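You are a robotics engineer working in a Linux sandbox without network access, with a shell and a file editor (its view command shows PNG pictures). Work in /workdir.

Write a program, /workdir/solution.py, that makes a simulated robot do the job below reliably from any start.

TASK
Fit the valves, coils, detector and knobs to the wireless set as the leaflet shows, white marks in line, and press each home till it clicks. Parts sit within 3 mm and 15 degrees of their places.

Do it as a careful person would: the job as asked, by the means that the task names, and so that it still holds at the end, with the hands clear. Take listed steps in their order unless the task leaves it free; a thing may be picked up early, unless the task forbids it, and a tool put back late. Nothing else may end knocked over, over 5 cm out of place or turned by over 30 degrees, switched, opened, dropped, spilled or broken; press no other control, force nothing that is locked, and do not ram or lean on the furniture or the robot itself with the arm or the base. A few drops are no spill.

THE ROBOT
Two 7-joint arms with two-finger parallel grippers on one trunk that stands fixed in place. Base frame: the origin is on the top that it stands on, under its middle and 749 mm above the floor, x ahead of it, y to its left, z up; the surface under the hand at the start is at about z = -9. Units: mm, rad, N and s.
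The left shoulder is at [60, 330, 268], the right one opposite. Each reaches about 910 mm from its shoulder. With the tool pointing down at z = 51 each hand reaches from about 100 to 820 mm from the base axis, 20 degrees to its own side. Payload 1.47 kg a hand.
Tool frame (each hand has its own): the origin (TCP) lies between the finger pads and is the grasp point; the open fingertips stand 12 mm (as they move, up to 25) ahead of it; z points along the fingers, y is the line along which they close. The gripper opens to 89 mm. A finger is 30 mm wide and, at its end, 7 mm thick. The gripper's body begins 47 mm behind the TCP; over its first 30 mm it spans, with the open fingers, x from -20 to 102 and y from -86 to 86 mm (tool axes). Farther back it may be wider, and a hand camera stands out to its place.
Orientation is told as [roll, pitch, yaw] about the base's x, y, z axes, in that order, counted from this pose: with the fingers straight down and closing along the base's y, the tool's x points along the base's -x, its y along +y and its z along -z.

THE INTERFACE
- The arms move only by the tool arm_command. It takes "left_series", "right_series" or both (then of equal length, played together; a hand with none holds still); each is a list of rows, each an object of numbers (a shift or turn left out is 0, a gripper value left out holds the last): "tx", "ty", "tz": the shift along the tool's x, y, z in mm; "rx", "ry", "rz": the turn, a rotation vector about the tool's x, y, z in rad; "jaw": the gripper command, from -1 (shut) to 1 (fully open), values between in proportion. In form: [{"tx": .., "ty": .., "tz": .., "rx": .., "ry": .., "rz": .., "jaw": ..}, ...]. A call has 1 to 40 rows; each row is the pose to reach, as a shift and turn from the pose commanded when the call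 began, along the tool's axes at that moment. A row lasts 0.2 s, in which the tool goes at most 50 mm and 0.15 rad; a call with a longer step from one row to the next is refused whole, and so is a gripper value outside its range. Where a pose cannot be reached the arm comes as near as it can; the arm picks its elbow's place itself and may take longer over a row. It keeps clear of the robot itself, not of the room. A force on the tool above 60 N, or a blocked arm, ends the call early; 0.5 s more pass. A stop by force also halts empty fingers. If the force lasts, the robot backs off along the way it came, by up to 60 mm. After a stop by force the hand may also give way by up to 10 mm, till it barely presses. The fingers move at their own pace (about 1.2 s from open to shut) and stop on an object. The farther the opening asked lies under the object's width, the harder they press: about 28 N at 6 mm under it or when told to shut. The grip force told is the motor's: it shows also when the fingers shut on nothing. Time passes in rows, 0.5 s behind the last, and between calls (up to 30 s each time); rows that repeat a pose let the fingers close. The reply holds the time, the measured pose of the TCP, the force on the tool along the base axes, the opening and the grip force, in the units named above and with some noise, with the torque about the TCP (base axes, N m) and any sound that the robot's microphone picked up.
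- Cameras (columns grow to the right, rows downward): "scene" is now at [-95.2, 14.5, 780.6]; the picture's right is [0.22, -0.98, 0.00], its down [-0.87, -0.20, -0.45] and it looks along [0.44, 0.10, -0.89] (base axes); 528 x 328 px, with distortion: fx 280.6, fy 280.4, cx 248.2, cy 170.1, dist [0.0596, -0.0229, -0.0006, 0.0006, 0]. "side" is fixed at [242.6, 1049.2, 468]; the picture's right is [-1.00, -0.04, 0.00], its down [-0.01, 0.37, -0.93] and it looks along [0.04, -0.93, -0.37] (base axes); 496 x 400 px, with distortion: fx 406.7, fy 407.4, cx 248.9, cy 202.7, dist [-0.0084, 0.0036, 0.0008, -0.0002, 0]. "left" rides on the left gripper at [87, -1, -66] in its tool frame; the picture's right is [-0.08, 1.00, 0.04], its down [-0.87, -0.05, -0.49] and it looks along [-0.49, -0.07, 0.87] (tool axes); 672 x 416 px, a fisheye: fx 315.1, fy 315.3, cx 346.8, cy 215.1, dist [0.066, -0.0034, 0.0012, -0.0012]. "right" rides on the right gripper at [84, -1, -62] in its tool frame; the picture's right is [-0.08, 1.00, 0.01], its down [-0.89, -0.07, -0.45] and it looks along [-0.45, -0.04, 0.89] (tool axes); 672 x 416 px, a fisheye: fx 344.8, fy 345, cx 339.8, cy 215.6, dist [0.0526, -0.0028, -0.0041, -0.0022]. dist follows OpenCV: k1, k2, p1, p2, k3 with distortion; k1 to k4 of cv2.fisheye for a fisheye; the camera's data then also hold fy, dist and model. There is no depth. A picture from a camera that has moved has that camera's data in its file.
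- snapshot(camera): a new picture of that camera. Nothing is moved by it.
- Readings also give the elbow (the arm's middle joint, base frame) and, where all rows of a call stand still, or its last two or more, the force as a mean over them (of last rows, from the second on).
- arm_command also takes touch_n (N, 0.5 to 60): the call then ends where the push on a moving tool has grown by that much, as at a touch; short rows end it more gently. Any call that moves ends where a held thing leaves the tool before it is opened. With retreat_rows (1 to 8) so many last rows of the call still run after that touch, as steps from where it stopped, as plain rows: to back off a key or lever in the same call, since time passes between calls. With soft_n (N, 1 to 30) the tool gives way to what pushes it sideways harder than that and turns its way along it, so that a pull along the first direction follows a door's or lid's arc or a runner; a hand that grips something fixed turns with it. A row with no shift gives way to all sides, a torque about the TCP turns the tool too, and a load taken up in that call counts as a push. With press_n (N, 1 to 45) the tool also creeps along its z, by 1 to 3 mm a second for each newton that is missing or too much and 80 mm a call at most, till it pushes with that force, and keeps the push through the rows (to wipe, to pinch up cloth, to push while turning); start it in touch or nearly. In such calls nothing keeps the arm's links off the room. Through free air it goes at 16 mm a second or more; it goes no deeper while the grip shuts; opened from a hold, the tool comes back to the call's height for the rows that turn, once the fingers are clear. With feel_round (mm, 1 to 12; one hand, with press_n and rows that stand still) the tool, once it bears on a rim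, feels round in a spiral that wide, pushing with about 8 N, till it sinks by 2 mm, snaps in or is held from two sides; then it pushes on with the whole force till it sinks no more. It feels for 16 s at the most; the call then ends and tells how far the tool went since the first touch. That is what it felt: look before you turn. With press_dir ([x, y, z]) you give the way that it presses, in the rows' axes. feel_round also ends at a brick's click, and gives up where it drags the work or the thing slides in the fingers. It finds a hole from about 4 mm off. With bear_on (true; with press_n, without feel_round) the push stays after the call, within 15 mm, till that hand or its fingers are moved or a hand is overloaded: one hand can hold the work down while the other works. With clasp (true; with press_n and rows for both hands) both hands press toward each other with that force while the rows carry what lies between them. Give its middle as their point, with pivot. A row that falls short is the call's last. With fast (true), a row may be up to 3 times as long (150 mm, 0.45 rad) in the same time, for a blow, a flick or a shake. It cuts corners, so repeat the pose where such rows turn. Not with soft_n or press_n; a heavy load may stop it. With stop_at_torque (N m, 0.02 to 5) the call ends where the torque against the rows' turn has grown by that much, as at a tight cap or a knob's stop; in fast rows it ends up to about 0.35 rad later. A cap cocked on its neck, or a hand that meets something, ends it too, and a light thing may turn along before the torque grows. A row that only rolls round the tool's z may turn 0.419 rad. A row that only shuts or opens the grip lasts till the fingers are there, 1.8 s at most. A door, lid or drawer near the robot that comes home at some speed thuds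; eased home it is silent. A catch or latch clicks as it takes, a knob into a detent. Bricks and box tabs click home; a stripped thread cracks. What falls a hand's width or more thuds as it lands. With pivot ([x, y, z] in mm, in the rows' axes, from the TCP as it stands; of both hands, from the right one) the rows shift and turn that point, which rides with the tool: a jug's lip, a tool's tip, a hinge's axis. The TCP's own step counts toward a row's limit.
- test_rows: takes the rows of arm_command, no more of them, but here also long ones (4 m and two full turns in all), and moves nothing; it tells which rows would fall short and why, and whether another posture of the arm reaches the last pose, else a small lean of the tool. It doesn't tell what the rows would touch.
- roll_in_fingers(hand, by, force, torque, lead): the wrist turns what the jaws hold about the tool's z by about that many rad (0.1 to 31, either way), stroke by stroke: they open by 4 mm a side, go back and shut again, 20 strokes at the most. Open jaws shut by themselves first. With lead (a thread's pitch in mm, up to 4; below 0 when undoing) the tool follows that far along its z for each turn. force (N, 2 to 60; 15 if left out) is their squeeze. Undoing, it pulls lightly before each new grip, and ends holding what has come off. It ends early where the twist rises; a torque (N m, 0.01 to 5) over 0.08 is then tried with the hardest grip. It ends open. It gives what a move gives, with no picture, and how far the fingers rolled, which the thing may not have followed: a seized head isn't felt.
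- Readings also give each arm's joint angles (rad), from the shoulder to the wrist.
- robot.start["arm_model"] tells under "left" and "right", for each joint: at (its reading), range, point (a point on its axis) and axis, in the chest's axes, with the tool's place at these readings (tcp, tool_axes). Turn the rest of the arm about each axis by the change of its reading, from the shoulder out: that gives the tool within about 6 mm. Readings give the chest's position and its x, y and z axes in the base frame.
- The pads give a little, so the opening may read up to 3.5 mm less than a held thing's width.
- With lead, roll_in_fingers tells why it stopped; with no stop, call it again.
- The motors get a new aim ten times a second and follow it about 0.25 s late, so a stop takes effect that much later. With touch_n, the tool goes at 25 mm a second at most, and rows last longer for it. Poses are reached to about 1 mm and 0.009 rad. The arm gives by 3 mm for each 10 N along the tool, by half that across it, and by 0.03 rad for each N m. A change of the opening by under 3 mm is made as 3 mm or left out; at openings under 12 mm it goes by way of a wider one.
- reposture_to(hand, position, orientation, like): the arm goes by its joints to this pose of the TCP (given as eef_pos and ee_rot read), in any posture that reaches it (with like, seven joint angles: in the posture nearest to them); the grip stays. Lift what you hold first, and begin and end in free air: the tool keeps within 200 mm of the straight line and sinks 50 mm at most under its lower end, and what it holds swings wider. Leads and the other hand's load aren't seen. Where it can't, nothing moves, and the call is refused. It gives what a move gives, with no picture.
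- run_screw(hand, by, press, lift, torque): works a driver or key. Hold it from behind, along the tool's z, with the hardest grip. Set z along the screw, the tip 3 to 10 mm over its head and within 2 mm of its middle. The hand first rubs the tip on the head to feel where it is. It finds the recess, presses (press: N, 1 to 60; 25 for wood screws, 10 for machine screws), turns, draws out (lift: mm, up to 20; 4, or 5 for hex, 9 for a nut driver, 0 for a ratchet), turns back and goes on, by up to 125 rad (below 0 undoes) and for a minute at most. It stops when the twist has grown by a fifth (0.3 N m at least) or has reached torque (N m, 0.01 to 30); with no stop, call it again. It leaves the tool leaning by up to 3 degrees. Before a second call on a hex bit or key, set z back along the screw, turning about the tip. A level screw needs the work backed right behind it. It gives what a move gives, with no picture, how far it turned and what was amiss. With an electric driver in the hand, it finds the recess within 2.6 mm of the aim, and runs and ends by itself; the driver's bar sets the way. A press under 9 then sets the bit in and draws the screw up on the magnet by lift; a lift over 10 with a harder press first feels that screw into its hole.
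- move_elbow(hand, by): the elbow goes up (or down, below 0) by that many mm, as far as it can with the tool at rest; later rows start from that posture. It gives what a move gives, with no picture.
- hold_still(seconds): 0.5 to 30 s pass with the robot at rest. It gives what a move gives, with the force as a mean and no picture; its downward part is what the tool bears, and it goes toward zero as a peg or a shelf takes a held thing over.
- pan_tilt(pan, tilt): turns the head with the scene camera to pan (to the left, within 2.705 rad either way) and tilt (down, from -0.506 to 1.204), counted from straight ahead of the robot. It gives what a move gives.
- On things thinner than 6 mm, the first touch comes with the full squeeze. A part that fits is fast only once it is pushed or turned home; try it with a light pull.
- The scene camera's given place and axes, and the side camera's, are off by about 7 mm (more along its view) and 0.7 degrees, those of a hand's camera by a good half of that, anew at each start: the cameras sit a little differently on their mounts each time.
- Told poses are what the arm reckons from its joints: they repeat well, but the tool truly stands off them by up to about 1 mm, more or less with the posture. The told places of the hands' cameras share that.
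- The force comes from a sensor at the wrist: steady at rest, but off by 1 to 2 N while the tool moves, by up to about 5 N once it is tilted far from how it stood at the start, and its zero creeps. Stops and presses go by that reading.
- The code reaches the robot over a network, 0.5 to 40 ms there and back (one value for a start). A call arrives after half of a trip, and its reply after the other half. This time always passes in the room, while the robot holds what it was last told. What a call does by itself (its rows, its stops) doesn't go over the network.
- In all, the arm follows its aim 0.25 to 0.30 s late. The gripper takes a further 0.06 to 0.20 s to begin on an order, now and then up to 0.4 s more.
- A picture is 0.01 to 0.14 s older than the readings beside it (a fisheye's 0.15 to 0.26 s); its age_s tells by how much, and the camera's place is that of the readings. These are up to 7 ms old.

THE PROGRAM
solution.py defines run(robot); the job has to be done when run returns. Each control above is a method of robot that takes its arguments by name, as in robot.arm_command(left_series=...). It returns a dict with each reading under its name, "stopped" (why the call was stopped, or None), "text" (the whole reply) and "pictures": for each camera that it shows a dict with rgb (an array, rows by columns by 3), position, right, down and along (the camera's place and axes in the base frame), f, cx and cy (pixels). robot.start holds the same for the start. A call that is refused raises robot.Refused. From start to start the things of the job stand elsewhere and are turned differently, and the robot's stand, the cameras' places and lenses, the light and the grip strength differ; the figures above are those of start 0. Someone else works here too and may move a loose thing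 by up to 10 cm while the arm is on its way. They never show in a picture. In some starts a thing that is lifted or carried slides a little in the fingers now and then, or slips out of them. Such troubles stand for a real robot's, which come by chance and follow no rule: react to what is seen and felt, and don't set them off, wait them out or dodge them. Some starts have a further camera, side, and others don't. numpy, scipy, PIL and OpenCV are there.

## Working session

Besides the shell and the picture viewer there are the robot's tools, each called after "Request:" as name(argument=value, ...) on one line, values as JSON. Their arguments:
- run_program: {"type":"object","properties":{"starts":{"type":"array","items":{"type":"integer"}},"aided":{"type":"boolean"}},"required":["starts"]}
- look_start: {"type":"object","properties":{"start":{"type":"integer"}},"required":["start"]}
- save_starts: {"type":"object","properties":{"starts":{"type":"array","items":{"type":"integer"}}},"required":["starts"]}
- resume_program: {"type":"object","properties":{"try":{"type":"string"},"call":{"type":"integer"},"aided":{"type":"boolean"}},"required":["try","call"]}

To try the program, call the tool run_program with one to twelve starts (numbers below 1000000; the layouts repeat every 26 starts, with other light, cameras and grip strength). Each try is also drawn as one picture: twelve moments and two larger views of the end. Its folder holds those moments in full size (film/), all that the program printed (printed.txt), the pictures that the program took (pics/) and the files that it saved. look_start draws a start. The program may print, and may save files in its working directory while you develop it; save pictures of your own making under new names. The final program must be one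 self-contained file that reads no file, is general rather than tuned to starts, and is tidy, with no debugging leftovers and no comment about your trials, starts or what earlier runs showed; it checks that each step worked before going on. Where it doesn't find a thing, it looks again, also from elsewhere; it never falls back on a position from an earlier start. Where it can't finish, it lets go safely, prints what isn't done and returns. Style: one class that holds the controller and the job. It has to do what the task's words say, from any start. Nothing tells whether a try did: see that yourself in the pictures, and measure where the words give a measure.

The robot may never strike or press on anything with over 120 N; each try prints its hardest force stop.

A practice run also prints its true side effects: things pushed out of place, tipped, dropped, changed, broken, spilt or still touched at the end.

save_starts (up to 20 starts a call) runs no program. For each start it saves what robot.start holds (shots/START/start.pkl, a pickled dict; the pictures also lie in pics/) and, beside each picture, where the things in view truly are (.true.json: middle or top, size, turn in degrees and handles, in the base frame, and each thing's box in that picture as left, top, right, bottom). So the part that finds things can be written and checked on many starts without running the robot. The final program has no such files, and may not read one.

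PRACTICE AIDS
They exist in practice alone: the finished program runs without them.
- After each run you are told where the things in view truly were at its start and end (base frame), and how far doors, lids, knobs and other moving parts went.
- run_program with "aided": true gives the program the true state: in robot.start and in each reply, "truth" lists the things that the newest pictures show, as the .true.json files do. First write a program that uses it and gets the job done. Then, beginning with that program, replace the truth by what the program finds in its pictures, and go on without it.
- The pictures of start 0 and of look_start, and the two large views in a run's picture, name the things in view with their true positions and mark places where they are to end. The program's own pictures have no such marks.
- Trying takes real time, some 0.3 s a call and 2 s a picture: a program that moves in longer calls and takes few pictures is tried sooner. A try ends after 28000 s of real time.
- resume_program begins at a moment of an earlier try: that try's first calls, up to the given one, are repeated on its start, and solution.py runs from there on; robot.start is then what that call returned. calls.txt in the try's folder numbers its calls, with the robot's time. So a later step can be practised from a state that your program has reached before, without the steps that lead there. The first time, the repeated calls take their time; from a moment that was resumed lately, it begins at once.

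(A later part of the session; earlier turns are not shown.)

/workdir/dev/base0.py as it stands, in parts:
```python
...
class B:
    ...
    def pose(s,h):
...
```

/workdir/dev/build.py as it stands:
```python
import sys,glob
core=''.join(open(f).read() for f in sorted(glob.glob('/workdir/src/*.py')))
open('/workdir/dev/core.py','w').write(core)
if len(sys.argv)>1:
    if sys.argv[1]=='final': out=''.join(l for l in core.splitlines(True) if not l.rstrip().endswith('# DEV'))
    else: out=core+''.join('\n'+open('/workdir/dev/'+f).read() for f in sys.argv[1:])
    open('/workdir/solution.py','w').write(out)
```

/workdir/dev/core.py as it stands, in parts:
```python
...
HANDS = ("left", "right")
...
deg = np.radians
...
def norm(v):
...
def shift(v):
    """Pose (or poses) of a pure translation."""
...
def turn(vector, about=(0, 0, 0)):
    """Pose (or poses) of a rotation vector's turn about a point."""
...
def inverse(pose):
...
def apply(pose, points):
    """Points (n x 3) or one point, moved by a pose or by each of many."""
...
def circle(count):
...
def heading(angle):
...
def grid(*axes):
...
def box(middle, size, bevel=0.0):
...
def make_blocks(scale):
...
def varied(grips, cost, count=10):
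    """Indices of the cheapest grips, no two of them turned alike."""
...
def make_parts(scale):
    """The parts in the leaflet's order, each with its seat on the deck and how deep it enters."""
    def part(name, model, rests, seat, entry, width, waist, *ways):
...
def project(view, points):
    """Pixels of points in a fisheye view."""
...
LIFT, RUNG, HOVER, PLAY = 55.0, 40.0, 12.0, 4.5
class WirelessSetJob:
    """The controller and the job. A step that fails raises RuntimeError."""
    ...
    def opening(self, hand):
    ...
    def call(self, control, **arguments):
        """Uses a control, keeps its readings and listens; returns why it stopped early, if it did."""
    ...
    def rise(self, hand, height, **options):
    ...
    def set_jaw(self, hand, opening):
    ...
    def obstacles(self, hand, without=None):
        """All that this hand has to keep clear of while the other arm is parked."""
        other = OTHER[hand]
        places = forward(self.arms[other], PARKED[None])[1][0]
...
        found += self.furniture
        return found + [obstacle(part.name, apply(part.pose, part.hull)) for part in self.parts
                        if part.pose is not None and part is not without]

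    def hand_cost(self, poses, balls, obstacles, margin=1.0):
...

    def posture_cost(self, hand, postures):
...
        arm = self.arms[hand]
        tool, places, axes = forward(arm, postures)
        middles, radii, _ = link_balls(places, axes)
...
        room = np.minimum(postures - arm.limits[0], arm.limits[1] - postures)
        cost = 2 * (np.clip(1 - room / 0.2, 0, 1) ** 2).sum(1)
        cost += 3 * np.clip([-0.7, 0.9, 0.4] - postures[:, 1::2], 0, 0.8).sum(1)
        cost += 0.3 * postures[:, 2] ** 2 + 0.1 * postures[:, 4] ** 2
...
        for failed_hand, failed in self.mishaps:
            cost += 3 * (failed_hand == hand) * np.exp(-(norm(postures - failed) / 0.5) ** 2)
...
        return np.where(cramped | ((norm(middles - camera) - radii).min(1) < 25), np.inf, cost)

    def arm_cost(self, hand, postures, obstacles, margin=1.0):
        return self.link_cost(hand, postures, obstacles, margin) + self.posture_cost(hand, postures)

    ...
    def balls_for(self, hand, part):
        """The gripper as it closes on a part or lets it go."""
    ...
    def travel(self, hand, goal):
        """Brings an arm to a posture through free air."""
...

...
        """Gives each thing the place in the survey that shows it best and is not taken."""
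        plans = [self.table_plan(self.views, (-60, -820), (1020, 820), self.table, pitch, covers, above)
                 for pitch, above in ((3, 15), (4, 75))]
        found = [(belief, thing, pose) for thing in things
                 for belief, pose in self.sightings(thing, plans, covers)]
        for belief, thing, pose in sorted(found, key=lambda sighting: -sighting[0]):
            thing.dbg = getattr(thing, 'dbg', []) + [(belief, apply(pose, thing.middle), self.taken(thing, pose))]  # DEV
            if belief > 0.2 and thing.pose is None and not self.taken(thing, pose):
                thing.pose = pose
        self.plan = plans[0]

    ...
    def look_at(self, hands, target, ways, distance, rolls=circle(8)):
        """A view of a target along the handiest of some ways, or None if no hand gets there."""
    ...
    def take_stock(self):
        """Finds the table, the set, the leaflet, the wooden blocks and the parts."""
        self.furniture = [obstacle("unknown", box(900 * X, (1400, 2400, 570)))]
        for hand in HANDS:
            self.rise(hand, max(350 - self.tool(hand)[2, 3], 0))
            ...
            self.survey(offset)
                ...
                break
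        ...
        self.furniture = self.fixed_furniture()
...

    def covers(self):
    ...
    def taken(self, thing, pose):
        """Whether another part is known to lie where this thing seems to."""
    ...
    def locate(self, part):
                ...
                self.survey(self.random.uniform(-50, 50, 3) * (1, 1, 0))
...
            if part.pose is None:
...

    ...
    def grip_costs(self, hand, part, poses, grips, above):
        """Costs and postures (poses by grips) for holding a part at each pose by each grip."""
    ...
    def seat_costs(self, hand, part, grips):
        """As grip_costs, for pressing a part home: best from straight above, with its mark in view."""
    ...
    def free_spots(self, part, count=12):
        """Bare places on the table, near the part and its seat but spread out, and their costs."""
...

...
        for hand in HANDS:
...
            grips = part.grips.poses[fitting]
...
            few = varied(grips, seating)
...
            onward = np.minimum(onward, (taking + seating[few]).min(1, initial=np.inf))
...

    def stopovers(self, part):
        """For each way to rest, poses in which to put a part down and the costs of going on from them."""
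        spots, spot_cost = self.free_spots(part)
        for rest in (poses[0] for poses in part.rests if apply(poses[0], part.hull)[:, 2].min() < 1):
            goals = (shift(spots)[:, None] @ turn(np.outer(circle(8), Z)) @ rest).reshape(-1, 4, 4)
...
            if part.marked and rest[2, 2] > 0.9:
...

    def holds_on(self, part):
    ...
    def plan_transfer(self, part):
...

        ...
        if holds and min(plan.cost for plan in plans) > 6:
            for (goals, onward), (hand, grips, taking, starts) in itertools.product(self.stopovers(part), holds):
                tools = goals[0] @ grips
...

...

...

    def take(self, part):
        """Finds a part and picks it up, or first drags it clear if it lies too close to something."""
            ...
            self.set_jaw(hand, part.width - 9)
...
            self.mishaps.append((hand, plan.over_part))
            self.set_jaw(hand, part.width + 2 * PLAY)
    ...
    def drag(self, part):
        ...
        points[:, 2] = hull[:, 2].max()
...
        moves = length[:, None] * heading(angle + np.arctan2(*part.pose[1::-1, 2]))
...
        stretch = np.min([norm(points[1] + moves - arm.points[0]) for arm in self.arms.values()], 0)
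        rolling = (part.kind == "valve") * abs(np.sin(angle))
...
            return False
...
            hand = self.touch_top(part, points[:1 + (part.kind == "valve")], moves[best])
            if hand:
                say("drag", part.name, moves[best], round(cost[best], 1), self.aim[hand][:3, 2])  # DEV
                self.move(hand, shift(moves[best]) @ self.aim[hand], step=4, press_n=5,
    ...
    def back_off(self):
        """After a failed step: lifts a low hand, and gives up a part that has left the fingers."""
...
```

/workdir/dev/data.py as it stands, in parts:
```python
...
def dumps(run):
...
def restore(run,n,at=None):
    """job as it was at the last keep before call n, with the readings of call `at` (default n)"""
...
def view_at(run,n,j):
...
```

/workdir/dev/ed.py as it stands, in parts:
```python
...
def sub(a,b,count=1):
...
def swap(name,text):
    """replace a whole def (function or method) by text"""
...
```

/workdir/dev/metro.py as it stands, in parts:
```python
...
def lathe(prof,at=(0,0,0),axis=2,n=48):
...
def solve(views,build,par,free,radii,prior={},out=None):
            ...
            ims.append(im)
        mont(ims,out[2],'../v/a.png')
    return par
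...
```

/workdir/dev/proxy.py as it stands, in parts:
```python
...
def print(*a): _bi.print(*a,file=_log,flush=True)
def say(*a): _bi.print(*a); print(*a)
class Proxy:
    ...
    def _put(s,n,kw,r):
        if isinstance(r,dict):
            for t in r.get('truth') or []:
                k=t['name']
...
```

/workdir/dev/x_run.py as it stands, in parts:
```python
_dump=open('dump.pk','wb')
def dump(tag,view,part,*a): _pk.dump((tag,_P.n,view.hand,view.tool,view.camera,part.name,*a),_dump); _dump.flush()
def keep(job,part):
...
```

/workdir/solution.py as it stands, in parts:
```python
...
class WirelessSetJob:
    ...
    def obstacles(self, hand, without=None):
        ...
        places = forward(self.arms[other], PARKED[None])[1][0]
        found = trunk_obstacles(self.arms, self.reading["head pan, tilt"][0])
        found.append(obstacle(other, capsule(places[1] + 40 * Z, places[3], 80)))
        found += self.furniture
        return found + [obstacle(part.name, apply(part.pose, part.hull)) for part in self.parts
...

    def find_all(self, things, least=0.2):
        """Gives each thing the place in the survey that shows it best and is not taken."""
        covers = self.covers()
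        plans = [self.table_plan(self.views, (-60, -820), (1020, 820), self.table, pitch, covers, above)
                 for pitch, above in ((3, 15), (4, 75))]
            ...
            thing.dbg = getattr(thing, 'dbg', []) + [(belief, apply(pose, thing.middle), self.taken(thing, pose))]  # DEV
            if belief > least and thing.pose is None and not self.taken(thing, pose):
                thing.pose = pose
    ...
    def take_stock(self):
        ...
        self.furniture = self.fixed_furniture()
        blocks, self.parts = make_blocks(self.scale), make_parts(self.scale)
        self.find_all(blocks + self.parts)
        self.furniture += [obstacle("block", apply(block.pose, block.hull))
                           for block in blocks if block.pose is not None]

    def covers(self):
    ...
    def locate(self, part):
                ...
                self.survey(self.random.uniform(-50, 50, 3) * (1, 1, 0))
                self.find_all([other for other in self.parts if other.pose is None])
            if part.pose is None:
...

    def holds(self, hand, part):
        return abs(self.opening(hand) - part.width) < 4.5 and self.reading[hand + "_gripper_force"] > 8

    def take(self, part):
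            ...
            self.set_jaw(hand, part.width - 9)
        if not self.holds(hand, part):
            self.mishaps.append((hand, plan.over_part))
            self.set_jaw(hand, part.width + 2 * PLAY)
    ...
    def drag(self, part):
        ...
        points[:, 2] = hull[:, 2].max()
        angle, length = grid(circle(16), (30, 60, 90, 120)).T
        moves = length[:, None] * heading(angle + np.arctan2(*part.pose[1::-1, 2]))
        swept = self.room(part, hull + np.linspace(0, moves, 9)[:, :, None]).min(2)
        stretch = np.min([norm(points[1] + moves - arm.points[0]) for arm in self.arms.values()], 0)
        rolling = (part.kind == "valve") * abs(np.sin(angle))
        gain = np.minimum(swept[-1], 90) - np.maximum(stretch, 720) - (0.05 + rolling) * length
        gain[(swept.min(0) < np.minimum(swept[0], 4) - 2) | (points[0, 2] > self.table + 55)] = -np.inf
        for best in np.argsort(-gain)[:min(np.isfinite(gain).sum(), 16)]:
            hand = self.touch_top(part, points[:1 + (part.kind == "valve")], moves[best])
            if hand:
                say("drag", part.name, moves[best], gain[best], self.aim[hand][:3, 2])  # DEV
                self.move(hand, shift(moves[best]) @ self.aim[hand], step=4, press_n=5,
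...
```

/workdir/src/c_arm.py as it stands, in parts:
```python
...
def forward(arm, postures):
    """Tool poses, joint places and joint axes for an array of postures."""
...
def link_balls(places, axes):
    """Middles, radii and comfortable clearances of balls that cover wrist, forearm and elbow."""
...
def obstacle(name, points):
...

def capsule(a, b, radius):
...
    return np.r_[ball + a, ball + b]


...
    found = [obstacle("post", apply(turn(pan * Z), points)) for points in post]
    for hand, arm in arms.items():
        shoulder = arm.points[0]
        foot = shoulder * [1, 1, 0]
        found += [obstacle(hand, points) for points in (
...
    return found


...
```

```bash
cd /workdir/dev; grep -n "heard" ../runs/015_start144/log.txt | cut -c1-150; grep -n "#228" ../runs/015_start144/log.txt | cut -c100-500; cat > tmp.py <<'E'
from ed import *
swap('capsule','''def capsule(a, b, radius):
    ball = lathe(radius * heading(deg(np.arange(-75, 76, 30)))[:, :2], sides=12)
    return np.r_[ball + a, ball + b]
''')
swap('trunk_obstacles','''def trunk_obstacles(arms, pan, berth=0):
    """The post that carries the head and the columns under the shoulders, widened by a berth."""
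    post = [lathe([(58, -12), (58, 50)], sides=12), lathe([(38 + berth, 50), (38 + berth, 100)], sides=12),
            box((15, 0, 112), (130, 46, 34)), capsule((-10, 0, 140), (-140, 0, 780), 34 + berth)]
    found = [obstacle("post", apply(turn(pan * Z), points)) for points in post]
    for hand, arm in arms.items():
        shoulder = arm.points[0]
        foot = shoulder * [1, 1, 0]
        found += [obstacle(hand, points) for points in (
            box(foot - 10 * Z, (168, 124, 20)), lathe([(65, 0), (65, 14)], foot, sides=12),
            capsule(foot + 40 * Z, shoulder, 56 + berth), capsule(shoulder, shoulder, 65 + berth))]
    return found
''')
sub('''        found = trunk_obstacles(self.arms, self.reading["head pan, tilt"][0])
        found.append(obstacle(other, capsule(places[1] + 40 * Z, places[3], 80)))
''','''        found = trunk_obstacles(self.arms, self.reading["head pan, tilt"][0], berth=22)
        found.append(obstacle(other, capsule(places[1] - 60 * Z, places[3], 140)))
''')
swap('.posture_cost','''    def posture_cost(self, hand, postures):
        """A cost for awkward postures; infinite where the arm would meet itself or reach backward."""
        arm = self.arms[hand]
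        tool, places, axes = forward(arm, postures)
        middles, radii, _ = link_balls(places, axes)
        wrist, camera = places[:, 5], (tool @ self.mount[hand])[:, None, :3, 3]
        from_column = norm((wrist - arm.points[0])[:, :2])
        room = np.minimum(postures - arm.limits[0], arm.limits[1] - postures)
        cost = 2 * (np.clip(1 - room / 0.2, 0, 1) ** 2).sum(1)
        cost += 3 * np.clip([-0.7, 0.9, 0.4] - postures[:, 1::2], 0, 0.8).sum(1)
        cost += 0.3 * postures[:, 2] ** 2 + 0.1 * postures[:, 4] ** 2
        cost += np.clip([170 - from_column, 50 - wrist[:, 0]], 0, None).sum(0) / 20
        for failed_hand, failed in self.mishaps:
            cost += 3 * (failed_hand == hand) * np.exp(-(norm(postures - failed) / 0.5) ** 2)
        cramped = (from_column < 125) | (wrist[:, 0] < -20) | (postures[:, 3] > 2.95)
        return np.where(cramped | ((norm(middles - camera) - radii).min(1) < 25), np.inf, cost)
''')
swap('.stopovers','''    def onward_costs(self, part, poses):
        """For poses in which a part rests alike, roughly the cost of bringing it from each to its seat."""
        onward, tools = np.full(len(poses), 18.0), poses[0] @ part.grips.poses
        lying = poses[0, 2, 2] < 0.9
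        for hand in HANDS:
            clear = self.hand_cost(tools, self.balls_for(hand, part), [], 1.5) == 0
            fitting = clear & (abs(tools[:, 2, 1]) < 0.14)
            grips = part.grips.poses[fitting]
            seating = 11 + 5 * np.maximum(grips[:, 2, 2], -0.7)
            if not (part.marked and lying):
                seating = np.minimum(seating + 4, self.seat_costs(hand, part, grips)[0].min(0))
            seating += part.grips.cost[fitting]
            few = varied(grips, seating)
            taking = self.grip_costs(hand, part, poses, grips[few], LIFT)[0]
            onward = np.minimum(onward, (taking + seating[few]).min(1, initial=np.inf))
        return onward

    def stopovers(self, part):
        """For each way to rest, poses in which to put a part down and the costs of going on from them."""
        spots, spot_cost = self.free_spots(part)
        for rest in (poses[0] for poses in part.rests if apply(poses[0], part.hull)[:, 2].min() < 1):
            goals = (shift(spots)[:, None] @ turn(np.outer(circle(8), Z)) @ rest).reshape(-1, 4, 4)
            onward = self.onward_costs(part, goals).reshape(-1, 8)
            if part.marked and rest[2, 2] > 0.9:
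                onward[:] = onward.mean(1, keepdims=True)
            yield goals, (onward + spot_cost[:, None]).ravel() + 2 + 3 * part.moves
''')
sub('''        angle, length = grid(circle(16), (30, 60, 90, 120)).T
        moves = length[:, None] * heading(angle + np.arctan2(*part.pose[1::-1, 2]))
        swept = self.room(part, hull + np.linspace(0, moves, 9)[:, :, None]).min(2)
        stretch = np.min([norm(points[1] + moves - arm.points[0]) for arm in self.arms.values()], 0)
        rolling = (part.kind == "valve") * abs(np.sin(angle))
        gain = np.minimum(swept[-1], 90) - np.maximum(stretch, 720) - (0.05 + rolling) * length
        gain[(swept.min(0) < np.minimum(swept[0], 4) - 2) | (points[0, 2] > self.table + 55)] = -np.inf
        for best in np.argsort(-gain)[:min(np.isfinite(gain).sum(), 16)]:
''','''        angle, length = grid(circle(32), (30, 60, 100, 150, 220)).T
        moves = length[:, None] * heading(angle + np.arctan2(*part.pose[1::-1, 2]))
        swept = np.array([self.room(part, hull + share * moves[:, None]).min(1) for share in np.linspace(0, 1, 12)])
        stretch = np.min([norm(points[1] + moves - arm.points[0]) for arm in self.arms.values()], 0)
        rolling = (part.kind == "valve") * abs(np.sin(angle))
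        cost = (np.maximum(stretch, 720) - np.minimum(swept[-1], 90) + (0.3 + 2 * rolling) * length) / 40
        free = np.flatnonzero(swept.min(0) > np.minimum(swept[0], 4) - 2)
        if not len(free) or points[0, 2] > self.table + 55:
            return False
        cost[free] += self.onward_costs(part, shift(moves[free]) @ part.pose)
        for best in free[np.argsort(cost[free])[:16]]:
''')
sub('moves[best], gain[best], ','moves[best], round(cost[best], 1), ')
sub('''    def holds(self, hand, part):
        return abs(self.opening(hand) - part.width) < 4.5 and self.reading[hand + "_gripper_force"] > 8
''','''    def holds(self, hand, part, slack=np.inf):
        return abs(self.opening(hand) - part.width) < slack and self.reading[hand + "_gripper_force"] > 3
''')
sub('''        if not self.holds(hand, part):
            self.mishaps''','''        if not self.holds(hand, part, slack=4.5):
            self.mishaps''')
sub('''    def find_all(self, things, least=0.2):
        """Gives each thing the place in the survey that shows it best and is not taken."""
        covers = self.covers()
''','''    def find_all(self, things, covers):
        """Gives each thing the place in the survey that shows it best and is not taken."""
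''')
sub('if belief > least and','if belief > 0.2 and')
sub('''        blocks, self.parts = make_blocks(self.scale), make_parts(self.scale)
        self.find_all(blocks + self.parts)
        self.furniture += [obstacle("block", apply(block.pose, block.hull))
                           for block in blocks if block.pose is not None]
''','''        for block in make_blocks(self.scale):
            self.find_all([block], self.covers() + self.furniture[-1:])
            if block.pose is not None:
                self.furniture.append(obstacle("block", apply(block.pose, block.hull)))
        self.parts = make_parts(self.scale)
        self.find_all(self.parts, self.covers())
''')
sub('self.find_all([other for other in self.parts if other.pose is None])','self.find_all([other for other in self.parts if other.pose is None], self.covers())')
E
python3 tmp.py; python3 build.py; sed -i 's/j.find_all(\[\])/j.find_all([],j.covers())/' *.py; OMP_NUM_THREADS=1 timeout 550 python3 t9.py
```

```text
136:  #120 press/move/follow l t184.9 p[348.2, 87.6, 101.5] F[-4.9, 2.8, 34.3] w28.4 g21.6  heard: snap
190:  #158 press/move/follow l t232.1 p[368.9, 197.0, 99.5] F[-4.3, 1.7, 24.7] w28.1 g19.9  heard: snap
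240:  #196 press/move/follow l t281.9 p[359.9, 135.2, 98.2] F[-2.7, 3.9, 22.8] w23.9 g18.9  heard: snap
547:  #458 press/move/follow l t659.2 p[302.1, -53.7, 128.3] F[-0.4, 3.1, 11.8] w46.8 g19.1  heard: snap
594:  #492 press/move/follow l t708.6 p[258.0, -45.4, 125.4] F[-2.0, 1.9, 10.0] w58.9 g19.5  heard: snap
724:  #585 press/move/follow r t833.6 p[253.1, 27.7, 140.4] F[-0.2, -0.7, 8.0] w36.4 g18.5  heard: snap
845:  #678 press/move/follow l t993.6 p[263.4, 89.0, 140.6] F[-0.1, 0.7, 8.4] w36.4 g18.9  heard: snap
982:  #774 press/move/follow l t1147.9 p[276.2, 150.7, 141.1] F[0.6, 0.1, 2.8] w36.4 g18.6  heard: snap
1083:  #847 press/move/follow r t1263.8 p[287.0, 213.0, 140.0] F[-0.8, 0.7, 7.7] w36.0 g17.9  heard: snap
: 7} stopped in row 4 (left hand): the held thing left the tool; the commanded pose is now the measured one
104 l1(15) l0 l5(45) l6(90)l2(25) l8(45) l7(59) r6(25)l0 r9(90)r0 l10(90)l0 r7(90)r0 t16
105 l2(30) l0 l2(30) l4(25) l3(25) l10(90)l4(35) l5(40)r0 r6(55)r0 r5(70)r0 l10(70)l0 t15
106 l2(30) l0 r3(30) l3(25) l4(35) l11(70)l3(35) r7(70)r0 r4(40)l0 r9(90)r0 l5(40)r0 t17
108 l1 l0 l0 l9(120)r3(25) l9(120)l3(25) l4(25) r9(90)l0 r4(55)l0 l5(70)l0 r9(90)l0 t19
109 l0 l0 l3(45) r3(35) l5(55) l3(35) r7(40)r0 l5(55)r0 r5(55)r0 r5(55)r0 t15
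110 l0 r0 r0 r8(90)l3(25) Dr5(55) l6(35) l6(55)l1 r5(55)l0 r4(55)r0 r5(55)r0 t18
111 l0 l0 l0 r12(90)l3(35) l5(45) l3(25) r12(115)l7(40)r0 r12(115)r7(25)r0 r4(55)r0 l7(70)l0 t21
112 l0 l0 l0 l7(90)l3(25) l3(25) l3(25) r6(40)r0 Dr7(70)r1 l9(70)l1(25) l1(25) t14
113 l2(30) l0 l0 Dl3(25) l5(55) l4(25) r6(70)r0 r8(70)r0 r4(40)r0 l5(40)r0 t16
114 r3(30) r0 r1(15) r6(90) r5(55) r7(90)r3(25) r11(115)r6(55)r0 l5(55)r0 Dl7(70)r0 Dr5(55)r0 t24
115 r0 r1 l2(30) Dr3(25) r5(70) r8(90)l3(25) l3(40)r0 l4(40)r0 r4(40)l0 r11(115)l6(25)l0 t22
116 l2(30) l1(15) l4(45) Dl3(35) r9(35) l4(55) r4(25)r0 r4(40)r0 r9(90)r0 r13(115)l7(40)l0 t18
117 l0 l0 r0 Dl3(25) l3(25) l3(25) r15(115)r12(55)r0 r5(55)r0 r12(90)r0 D20r9(70)r1 t20
118 l2(30) l0 r1(15) Dl2(25) l5(55) l4(45) r6(70)r0 l10(90)l0 l5(55)l0 r6(40)r0 t16
119 r2(15) l4(30) l0 l8(90)l3(25) l3(25) l3(35) l10(90)l0 r7(45)r0 r6(55)r0 r5(40)r0 t16
120 l1(15) l0 l2(30) l8(90)l3(25) l11(42) l4(45) r9(90)r0 Dl14(90)l8(40)l0 r12(90)l8(40)r0 r4(25)r0 t22
121 r3(30) r0 l0 r12(120)l3(25) r9(120)l3(25) DDl12(120)l3(25) r5(25)r0 r5(55)r0 r4(55)r1 r8(70)r0 t19
122 l0 l0 l0 r9(120)l2(25) r5(55) l3(25) r15(70)r0 r5(40)r0 r12(90)r0 l7(55)l0 t18
123 l0 l1(15) Dl0 DDl4(35) r9(90)r3(25) l4(55) r5(40)l0 r4(40)l0 l4(40)l0 r5(25)l1 t21
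124 l2(30) l0 l0 r8(90)r3(25) r3(25) l4(45) r4(40)r0 r6(55)l0 r10(70)r0 l5(45)r0 t17
125 l4 l1(15) r0(15) l3(25) Dl14(90)l3(25) l2(25) l4(55)r0 r5(25)r0 r6(55)l0 r5(40)l0 t16
126 l1(15) r1(15) l0 l3(25) l9(90)l4(45) r4(45) r6(70)l0 r5(55)r0 r5(55)l0 Dr7(40)r0 t17
127 l0 l0 r2(30) r9(90)l3(25) r5(55) Dl6(70) l8(90)l0 r4(40)l0 r7(55)r0 r5(40)l0 t17
129 l0 l0 r1(15) Dl3(25) r8(90)r3(25) l3(35) r4(40)r0 r12(115)r8(25)r0 l6(70)l0 r13(115)l7(40)l0 t19
```

```bash
cd /workdir/dev; cat > x_drop.py <<'E'
def run(robot):
    global _P
    _P=Proxy(robot); j=WirelessSetJob(_P); j.take_stock(); rng=np.random.default_rng(int(abs(j.deck[0,3])*1000))
    for k,part in enumerate(j.parts):
        try:
            for _ in range(2):
                if not j.held: j.take(part)
            if not j.held: continue
            hand=j.held.hand; grips=inverse(j.held.grip)[None]
            for up in (rng.uniform(10,70),90,140):
                goals=shift(np.r_[rng.normal(0,rng.choice([2,15]),2),part.entry+up])@j.deck@part.seat@turn(np.outer(circle(8 if part.kind in('valve','knob') else 2),Z))
                cost,post=j.grip_costs(hand,part,goals,grips,1)
                if np.isfinite(cost.min()): j.travel(hand,post[cost.argmin(),0]); break
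            was=j.tool(hand)@j.held.grip
            j.set_jaw(hand,part.width+14); j.held=None; j.call('hold_still',seconds=2); j.rise(hand,60); part.pose=None
            keep(j,part); near=np.r_[was[:2,3],j.deck[2,3]]; ns=[]
            for ways in (0.1*heading(circle(6))-Z,0.5*heading(deg([30,60,90]))-Z,0.5*heading(-deg([30,60,90]))-Z):
                if j.look_at([hand],near,ways,250): ns.append(_P.n)
            T=[t for t in _P.last_truth if t['name']==part.name]
            t=min(T,key=lambda t:norm(near-t['centre'])) if T else None
            _pk.dump(('drop',_P.n,k,was,ns,t),_dump); _dump.flush()
            if t:
                j.furniture.append(obstacle('fallen',box(t['centre'],np.array([max(t['size'])]*2+[np.ptp(t['foot_top_z'])]))))
                print('DROP',part.name,round(up),np.subtract(t['centre'],near).round(),t['tilt'],t['foot_top_z'][0]-round(j.deck[2,3]))
            else: print('DROP',part.name,'gone')
        except RuntimeError as e:
            say('TROUBLE',part.name,e); j.back_off()
            if j.held: return
E
sed -i "s/            for t in r.get('truth') or \[\]:/            if r.get('pictures'): s.last_truth=r.get('truth') or []\n            for t in r.get('truth') or []:/" proxy.py; python3 build.py proxy.py x_run.py x_drop.py
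```

```text
(no output)
```

Request:
run_program(starts=[157,158,161,165,170,171,176,178], aided=true)

```text
start 157: the program ran to its end; ended at 543 s after 366 calls; force stops 0; side effects: wireless knob b was dropped, not set down; picture: runs/016_start157/film.png
truly, at the start (base frame, mm): wireless set middle [315.0, 96.0, 39.0], turned -80.0 degrees; green valve middle [550.0, -210.0, 13.0], turned 117.0 degrees; red valve middle [396.0, -319.0, 13.0], turned 145.0 degrees; blue valve middle [278.0, -243.0, 20.0], turned 151.0 degrees; yellow valve middle [212.0, -148.0, 13.0], turned -131.0 degrees; orange coil middle [398.0, 381.0, 5.0], turned -43.0 degrees; purple coil middle [476.0, 444.0, 5.0], turned -162.0 degrees; crystal detector middle [254.0, 486.0, 5.0], turned 84.0 degrees; tuning knob middle [59.0, 202.0, 8.0], turned -75.0 degrees; small knob middle [90.0, 475.0, 8.0], turned 89.0 degrees; tuning knob middle [323.0, 491.0, 8.0], turned -157.0 degrees; leaflet middle [575.0, 143.0, 127.0], turned -85.0 degrees; valve block middle [358.0, -190.0, 2.0], turned -81.0 degrees; coil block middle [266.0, 354.0, 6.0], turned -77.0 degrees
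truly, at the end (base frame, mm): wireless set middle [315.0, 96.0, 39.0], turned -80.0 degrees; green valve middle [365.0, 81.0, 96.0], turned -166.0 degrees; red valve middle [307.0, 234.0, 83.0], turned 16.0 degrees; blue valve middle [278.0, -243.0, 20.0], turned 151.0 degrees; yellow valve middle [429.0, 72.0, 13.0], turned 15.0 degrees; orange coil middle [385.0, 362.0, 5.0], turned -39.0 degrees; purple coil middle [280.0, 310.0, 23.0], turned 32.0 degrees; crystal detector middle [161.0, 57.0, 5.0], turned 53.0 degrees; tuning knob middle [268.0, 53.0, 84.0], turned -74.0 degrees; small knob middle [277.0, -14.0, 77.0], turned -8.0 degrees; tuning knob middle [325.0, -54.0, 77.0], turned -77.0 degrees; valve block middle [358.0, -190.0, 2.0], turned -81.0 degrees
slid green valve 0.0 0.5443495677683522 [ -9.18  -0.02 -10.26]
TROUBLE blue valve it is no longer where it was

start 158: the program ran to its end; ended at 669 s after 396 calls; force stops 0; side effects: wireless coil orange was dropped, not set down; picture: runs/016_start158/film.png
truly, at the start (base frame, mm): wireless set middle [296.0, 174.0, 37.0], turned -80.0 degrees; green valve middle [452.0, 137.0, 14.0], turned -75.0 degrees; red valve middle [114.0, -59.0, 14.0], turned 164.0 degrees; blue valve middle [186.0, -191.0, 14.0], turned 159.0 degrees; yellow valve middle [511.0, -151.0, 14.0], turned 19.0 degrees; orange coil middle [400.0, 385.0, 6.0], turned -158.0 degrees; purple coil middle [435.0, 560.0, 6.0], turned 111.0 degrees; crystal detector middle [207.0, 601.0, 6.0], turned -169.0 degrees; tuning knob middle [94.0, 494.0, 9.0], turned -108.0 degrees; small knob middle [151.0, 194.0, 9.0], turned -4.0 degrees; tuning knob middle [281.0, 514.0, 9.0], turned 51.0 degrees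; leaflet middle [581.0, 243.0, 137.0], turned -78.0 degrees; valve block middle [358.0, -139.0, 3.0], turned -65.0 degrees
truly, at the end (base frame, mm): wireless set middle [296.0, 173.0, 37.0], turned -80.0 degrees; green valve middle [432.0, 203.0, 15.0], turned 99.0 degrees; red valve middle [450.0, 286.0, 14.0], turned -167.0 degrees; blue valve middle [612.0, -119.0, 14.0], turned 168.0 degrees; yellow valve middle [263.0, 179.0, 79.0], turned 101.0 degrees; orange coil middle [316.0, 298.0, 103.0], turned -81.0 degrees; purple coil middle [273.0, 291.0, 79.0], turned -80.0 degrees; crystal detector middle [289.0, 231.0, 70.0], turned -84.0 degrees; tuning knob middle [260.0, 127.0, 73.0], turned 161.0 degrees; small knob middle [151.0, 194.0, 9.0], turned -4.0 degrees; tuning knob middle [319.0, 553.0, 9.0], turned 51.0 degrees; leaflet middle [581.0, 243.0, 137.0], turned -78.0 degrees; valve block middle [358.0, -139.0, 3.0], turned -65.0 degrees; coil block middle [278.0, 413.0, 7.0], turned -83.0 degrees
TROUBLE tuning knob the fingers missed it
TROUBLE small knob the right arm finds no way to its goal
drag orange coil [  2.98 219.98   0.  ] 19.9 [-0. -0. -1.]
drag green valve [-53.07 -84.76   0.  ] 32.1 [ 0.  0. -1.]

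start 161: the program ran to its end; ended at 483 s after 297 calls; force stops 0; side effects: wireless valve red is still touched; wireless knob c was dropped, not set down; picture: runs/016_start161/film.png
truly, at the start (base frame, mm): wireless set middle [247.0, 51.0, 42.0], turned 78.0 degrees; green valve middle [448.0, -123.0, 16.0], turned 74.0 degrees; red valve middle [150.0, -255.0, 16.0], turned 150.0 degrees; blue valve middle [438.0, -381.0, 16.0], turned 131.0 degrees; yellow valve middle [461.0, -247.0, 16.0], turned -54.0 degrees; orange coil middle [387.0, 440.0, 7.0], turned 51.0 degrees; purple coil middle [660.0, 395.0, 7.0], turned 162.0 degrees; crystal detector middle [454.0, -7.0, 7.0], turned -171.0 degrees; tuning knob middle [467.0, 159.0, 10.0], turned -98.0 degrees; small knob middle [192.0, 294.0, 10.0], turned -4.0 degrees; tuning knob middle [562.0, 346.0, 10.0], turned 91.0 degrees; coil block middle [406.0, 300.0, 8.0], turned -101.0 degrees; valve block middle [312.0, -250.0, 4.0], turned -103.0 degrees; leaflet middle [651.0, -52.0, 135.0], turned -96.0 degrees
truly, at the end (base frame, mm): wireless set middle [247.0, 51.0, 42.0], turned 78.0 degrees; green valve middle [506.0, -62.0, 16.0], turned -92.0 degrees; red valve middle [152.0, -254.0, 102.0], turned -176.0 degrees; blue valve middle [438.0, -381.0, 16.0], turned 131.0 degrees; yellow valve middle [461.0, -247.0, 16.0], turned -54.0 degrees; orange coil middle [66.0, 70.0, 7.0], turned 77.0 degrees; purple coil middle [513.0, -164.0, 7.0], turned 175.0 degrees; crystal detector middle [230.0, 7.0, 79.0], turned -88.0 degrees; tuning knob middle [338.0, 182.0, 91.0], turned -104.0 degrees; small knob middle [303.0, 119.0, 85.0], turned -91.0 degrees; tuning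 knob middle [321.0, 41.0, 82.0], turned 122.0 degrees; valve block middle [312.0, -250.0, 4.0], turned -103.0 degrees
TROUBLE red valve the right arm finds no way to its goal

start 165: the program ran to its end; ended at 523 s after 354 calls; force stops 0; side effects: none; picture: runs/016_start165/film.png
truly, at the start (base frame, mm): wireless set middle [311.0, 131.0, 38.0], turned -92.0 degrees; green valve middle [348.0, -305.0, 15.0], turned -180.0 degrees; red valve middle [434.0, -95.0, 15.0], turned -176.0 degrees; blue valve middle [145.0, -93.0, 15.0], turned 73.0 degrees; yellow valve middle [147.0, 15.0, 15.0], turned 148.0 degrees; orange coil middle [334.0, 519.0, 8.0], turned -109.0 degrees; purple coil middle [572.0, 451.0, 8.0], turned 86.0 degrees; crystal detector middle [194.0, 361.0, 8.0], turned 84.0 degrees; tuning knob middle [166.0, 488.0, 11.0], turned 147.0 degrees; small knob middle [428.0, 214.0, 11.0], turned -6.0 degrees; tuning knob middle [519.0, 375.0, 11.0], turned 72.0 degrees; leaflet middle [608.0, 18.0, 136.0], turned -98.0 degrees; coil block middle [347.0, 389.0, 9.0], turned -89.0 degrees; valve block middle [321.0, -156.0, 5.0], turned -92.0 degrees
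truly, at the end (base frame, mm): wireless set middle [311.0, 131.0, 38.0], turned -92.0 degrees; green valve middle [456.0, 39.0, 15.0], turned 39.0 degrees; red valve middle [457.0, -169.0, 15.0], turned 105.0 degrees; blue valve middle [433.0, 16.0, 16.0], turned -138.0 degrees; yellow valve middle [306.0, 150.0, 79.0], turned 121.0 degrees; orange coil middle [504.0, 298.0, 8.0], turned -35.0 degrees; purple coil middle [627.0, 484.0, 8.0], turned 83.0 degrees; crystal detector middle [247.0, 241.0, 85.0], turned 92.0 degrees; tuning knob middle [289.0, -1.0, 80.0], turned -2.0 degrees; small knob middle [254.0, 53.0, 73.0], turned -121.0 degrees; tuning knob middle [267.0, 97.0, 73.0], turned -10.0 degrees; leaflet middle [608.0, 18.0, 136.0], turned -98.0 degrees; valve block middle [321.0, -156.0, 5.0], turned -92.0 degrees; coil block middle [347.0, 389.0, 9.0], turned -89.0 degrees
slid small knob 0.345878590374559 0.5889307828614379 [ 2.57 -0.02 -2.57]
drag crystal detector [-64.81 210.24   0.  ] 20.2 [-0.32 -0.56 -0.76]
TROUBLE purple coil the fingers missed it
TROUBLE red valve it is no longer where it was

start 170: the program ran to its end; ended at 691 s after 444 calls; force stops 0; side effects: none; picture: runs/016_start170/film.png
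truly, at the start (base frame, mm): wireless set middle [307.0, 75.0, 39.0], turned 79.0 degrees; green valve middle [459.0, -75.0, 13.0], turned -13.0 degrees; red valve middle [416.0, -185.0, 14.0], turned -103.0 degrees; blue valve middle [290.0, -365.0, 14.0], turned -159.0 degrees; yellow valve middle [104.0, -100.0, 14.0], turned 140.0 degrees; orange coil middle [418.0, 472.0, 5.0], turned 30.0 degrees; purple coil middle [491.0, 220.0, 5.0], turned 103.0 degrees; crystal detector middle [272.0, 385.0, 6.0], turned 52.0 degrees; tuning knob middle [195.0, 430.0, 9.0], turned 3.0 degrees; small knob middle [92.0, 166.0, 9.0], turned 138.0 degrees; tuning knob middle [571.0, 411.0, 9.0], turned -174.0 degrees; leaflet middle [628.0, 1.0, 137.0], turned -104.0 degrees; coil block middle [406.0, 314.0, 7.0], turned -95.0 degrees; valve block middle [258.0, -210.0, 3.0], turned -86.0 degrees
truly, at the end (base frame, mm): wireless set middle [307.0, 75.0, 39.0], turned 79.0 degrees; green valve middle [60.0, 87.0, 14.0], turned -81.0 degrees; red valve middle [72.0, -65.0, 14.0], turned 108.0 degrees; blue valve middle [297.0, 208.0, 115.0], turned -44.0 degrees; yellow valve middle [305.0, 38.0, 82.0], turned 164.0 degrees; orange coil middle [270.0, -61.0, 87.0], turned -111.0 degrees; purple coil middle [517.0, -370.0, 18.0], turned -42.0 degrees; crystal detector middle [494.0, 13.0, 6.0], turned 18.0 degrees; tuning knob middle [348.0, 82.0, 79.0], turned -65.0 degrees; small knob middle [336.0, 121.0, 77.0], turned 130.0 degrees; tuning knob middle [391.0, 184.0, 84.0], turned 39.0 degrees; coil block middle [406.0, 314.0, 7.0], turned -95.0 degrees; leaflet middle [628.0, 1.0, 137.0], turned -104.0 degrees
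drag crystal detector [-11.16  99.38   0.  ] 18.2 [-0.34 -0.   -0.94]
drag yellow valve [-11.69 -58.85   0.  ] 28.2 [-0.29 -0.17 -0.94]

start 171: the program ran to its end; ended at 566 s after 377 calls; force stops 0; side effects: none; picture: runs/016_start171/film.png
truly, at the start (base frame, mm): wireless set middle [331.0, 19.0, 40.0], turned -84.0 degrees; green valve middle [158.0, -102.0, 15.0], turned 77.0 degrees; red valve middle [486.0, -12.0, 15.0], turned -23.0 degrees; blue valve middle [264.0, -256.0, 15.0], turned 42.0 degrees; yellow valve middle [166.0, -276.0, 15.0], turned -156.0 degrees; orange coil middle [295.0, 455.0, 7.0], turned 86.0 degrees; purple coil middle [450.0, 463.0, 7.0], turned -145.0 degrees; crystal detector middle [171.0, -10.0, 8.0], turned -100.0 degrees; tuning knob middle [70.0, 70.0, 11.0], turned 122.0 degrees; small knob middle [452.0, 307.0, 11.0], turned 143.0 degrees; tuning knob middle [96.0, 218.0, 11.0], turned 151.0 degrees; coil block middle [337.0, 292.0, 9.0], turned -92.0 degrees; leaflet middle [646.0, 35.0, 138.0], turned -81.0 degrees; valve block middle [385.0, -262.0, 5.0], turned 95.0 degrees
truly, at the end (base frame, mm): wireless set middle [331.0, 19.0, 40.0], turned -84.0 degrees; green valve middle [588.0, -237.0, 15.0], turned -173.0 degrees; red valve middle [499.0, 24.0, 16.0], turned -176.0 degrees; blue valve middle [492.0, -51.0, 16.0], turned 48.0 degrees; yellow valve middle [481.0, 120.0, 16.0], turned 108.0 degrees; orange coil middle [477.0, 167.0, 7.0], turned -80.0 degrees; purple coil middle [376.0, 288.0, 27.0], turned -149.0 degrees; crystal detector middle [125.0, -11.0, 8.0], turned -66.0 degrees; tuning knob middle [308.0, -114.0, 79.0], turned 126.0 degrees; small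 knob middle [539.0, 249.0, 10.0], turned 97.0 degrees; tuning knob middle [295.0, 2.0, 79.0], turned 144.0 degrees; valve block middle [385.0, -262.0, 5.0], turned 95.0 degrees; leaflet middle [649.0, 34.0, 138.0], turned -81.0 degrees; coil block middle [337.0, 292.0, 9.0], turned -92.0 degrees
TROUBLE small knob the left arm stopped (left hand): the held thing left the tool; the commanded pose is now the measured one

start 176: the program ran to its end; ended at 571 s after 378 calls; force stops 0; side effects: none; picture: runs/016_start176/film.png
truly, at the start (base frame, mm): wireless set middle [384.0, -34.0, 37.0], turned 99.0 degrees; green valve middle [266.0, -416.0, 12.0], turned -142.0 degrees; red valve middle [464.0, -441.0, 12.0], turned 40.0 degrees; blue valve middle [125.0, -149.0, 12.0], turned 94.0 degrees; yellow valve middle [170.0, -218.0, 12.0], turned 104.0 degrees; orange coil middle [279.0, 429.0, 4.0], turned -152.0 degrees; purple coil middle [86.0, 103.0, 4.0], turned 136.0 degrees; crystal detector middle [282.0, 321.0, 5.0], turned -2.0 degrees; tuning knob middle [186.0, 417.0, 8.0], turned -150.0 degrees; small knob middle [425.0, 272.0, 8.0], turned -18.0 degrees; tuning knob middle [377.0, 348.0, 8.0], turned 171.0 degrees; coil block middle [292.0, 231.0, 6.0], turned -83.0 degrees; leaflet middle [612.0, 17.0, 119.0], turned -85.0 degrees; valve block middle [380.0, -318.0, 2.0], turned -100.0 degrees
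truly, at the end (base frame, mm): wireless set middle [384.0, -34.0, 37.0], turned 99.0 degrees; green valve middle [318.0, 67.0, 94.0], turned 13.0 degrees; red valve middle [374.0, -76.0, 95.0], turned 117.0 degrees; blue valve middle [479.0, 169.0, 13.0], turned -130.0 degrees; yellow valve middle [174.0, -137.0, 13.0], turned 0.0 degrees; orange coil middle [402.0, -145.0, 81.0], turned -77.0 degrees; purple coil middle [519.0, -177.0, 9.0], turned 11.0 degrees; crystal detector middle [384.0, -87.0, 71.0], turned 105.0 degrees; tuning knob middle [370.0, 179.0, 13.0], turned 119.0 degrees; small knob middle [420.0, 54.0, 74.0], turned 128.0 degrees; tuning knob middle [416.0, -17.0, 84.0], turned 98.0 degrees; coil block middle [292.0, 231.0, 6.0], turned -83.0 degrees; leaflet middle [619.0, 18.0, 119.0], turned -85.0 degrees

start 178: the program ran to its end; ended at 680 s after 422 calls; force stops 0; side effects: none; picture: runs/016_start178/film.png
truly, at the start (base frame, mm): wireless set middle [276.0, -97.0, 38.0], turned -94.0 degrees; green valve middle [431.0, -399.0, 12.0], turned -37.0 degrees; red valve middle [438.0, -270.0, 12.0], turned -59.0 degrees; blue valve middle [39.0, -434.0, 12.0], turned 118.0 degrees; yellow valve middle [275.0, -519.0, 12.0], turned -46.0 degrees; orange coil middle [477.0, 268.0, 3.0], turned -99.0 degrees; purple coil middle [111.0, -123.0, 3.0], turned -90.0 degrees; crystal detector middle [424.0, 365.0, 4.0], turned 107.0 degrees; tuning knob middle [102.0, 114.0, 7.0], turned 140.0 degrees; small knob middle [349.0, 293.0, 7.0], turned 100.0 degrees; tuning knob middle [180.0, 211.0, 7.0], turned 177.0 degrees; leaflet middle [612.0, -68.0, 136.0], turned -95.0 degrees; coil block middle [325.0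, 153.0, 5.0], turned -93.0 degrees; valve block middle [284.0, -391.0, 0.0], turned -93.0 degrees
truly, at the end (base frame, mm): wireless set middle [276.0, -97.0, 38.0], turned -94.0 degrees; green valve middle [470.0, -104.0, 12.0], turned -134.0 degrees; red valve middle [334.0, -6.0, 98.0], turned -5.0 degrees; blue valve middle [391.0, -259.0, 12.0], turned -163.0 degrees; yellow valve middle [268.0, -132.0, 84.0], turned 136.0 degrees; orange coil middle [466.0, 70.0, 3.0], turned -166.0 degrees; purple coil middle [39.0, -207.0, 3.0], turned -91.0 degrees; crystal detector middle [245.0, 5.0, 100.0], turned -94.0 degrees; tuning knob middle [152.0, 16.0, 7.0], turned 168.0 degrees; small knob middle [241.0, -184.0, 78.0], turned -76.0 degrees; tuning knob middle [227.0, -232.0, 80.0], turned -128.0 degrees; valve block middle [284.0, -391.0, 0.0], turned -93.0 degrees; leaflet middle [613.0, -68.0, 136.0], turned -95.0 degrees; coil block middle [325.0, 153.0, 5.0], turned -93.0 degrees
drag purple coil [-27.72 -11.47   0.  ] 34.8 [ 0.  0. -1.]
drag purple coil [ -0.02 -30.     0.  ] 34.9 [-0.3  -0.17 -0.94]
drag blue valve [99.18 12.78  0.  ] 28.5 [-0.32  0.56 -0.76]
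```

```bash
cd /workdir/dev; cat > tmp.py <<'E'
from data import *
ims=[]
for run in sorted(glob.glob('/workdir/runs/016_*')):
    r=run.split('/')[-1]; o=[]
    for d in dumps(run):
        if d[0]!='drop': continue
        _,n,k,was,ns,t=d; j,p=restore(r,n)
        if not t: o.append(f'{k}:gone'); continue
        dz=t['foot_top_z'][0]-j.deck[2,3]
        o.append(f"{k}:{norm(was[:2,3]-t['centre'][:2]):.0f}mm,t{t['tilt']},z{dz:.0f}")
        if dz>-12 and ns:
            v=view_at(r,ns[0],j); u=project(v,np.array(t['centre'])).astype(int); im=np.pad(np.clip(v.rgb,0,255).astype(np.uint8)[...,::-1],((100,100),(100,100),(0,0)))[u[1]+10:u[1]+190,u[0]+10:u[0]+190].copy()
            if im.shape[:2]==(180,180): cv2.putText(im,f'{r[-3:]}/{k} t{t["tilt"]}',(2,12),0,.45,(0,255,0)); ims.append(im)
    print(r[-3:],' '.join(o))
while len(ims)%8: ims.append(0*ims[0])
cv2.imwrite('../v/a.png',np.vstack([np.hstack(ims[i:i+8]) for i in range(0,len(ims),8)]))
E
OMP_NUM_THREADS=1 python3 tmp.py
```

```text
157 0:1mm,t21,z-4 1:4mm,t0,z0 2:28mm,t90,z-5 3:141mm,t90,z-69 4:101mm,t124,z-75 5:52mm,t91,z-70 6:66mm,t87,z-11 7:61mm,t87,z-80 8:48mm,t89,z8
158 0:22mm,t0,z-0 3:21mm,t90,z-0 4:35mm,t85,z5 5:3mm,t0,z2 6:7mm,t7,z14 7:57mm,t87,z-10 8:124mm,t87,z-73 9:310mm,t87,z-74
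161 0:32mm,t0,z-0 1:8mm,t24,z-2 2:1mm,t0,z3 3:26mm,t90,z-0 4:269mm,t91,z-73 5:159mm,t91,z-73
165 0:1mm,t0,z-0 1:0mm,t22,z-3 2:22mm,t87,z-4 3:58mm,t105,z-4 5:154mm,t91,z-63 7:54mm,t87,z-7 8:85mm,t87,z-73 9:86mm,t87,z-69
170 0:2mm,t0,z2 1:9mm,t21,z-2 2:20mm,t90,z-5 3:164mm,t90,z-68 4:371mm,t80,z-77 5:32mm,t91,z12 6:181mm,t87,z-75 7:41mm,t87,z-11 8:215mm,t87,z-79 9:12mm,t16,z3
171 0:2mm,t0,z2 1:2mm,t0,z2 3:57mm,t90,z-66 4:177mm,t91,z-47 5:118mm,t91,z-67 6:2mm,t0,z16 7:147mm,t87,z-76 8:250mm,t87,z-73 9:106mm,t87,z-75
176 0:1mm,t23,z-1 1:80mm,t110,z-82 2:1mm,t0,z-0 3:49mm,t90,z-0 4:88mm,t89,z-68 5:40mm,t85,z6 6:25mm,t81,z5 7:181mm,t87,z-77 8:47mm,t89,z7 9:334mm,t87,z-23
178 0:36mm,t110,z-10 1:2mm,t0,z3 2:3mm,t0,z-0 3:37mm,t86,z6 5:139mm,t91,z-72 6:39mm,t90,z6 7:61mm,t87,z-7 8:105mm,t87,z-80 9:82mm,t87,z-83
```

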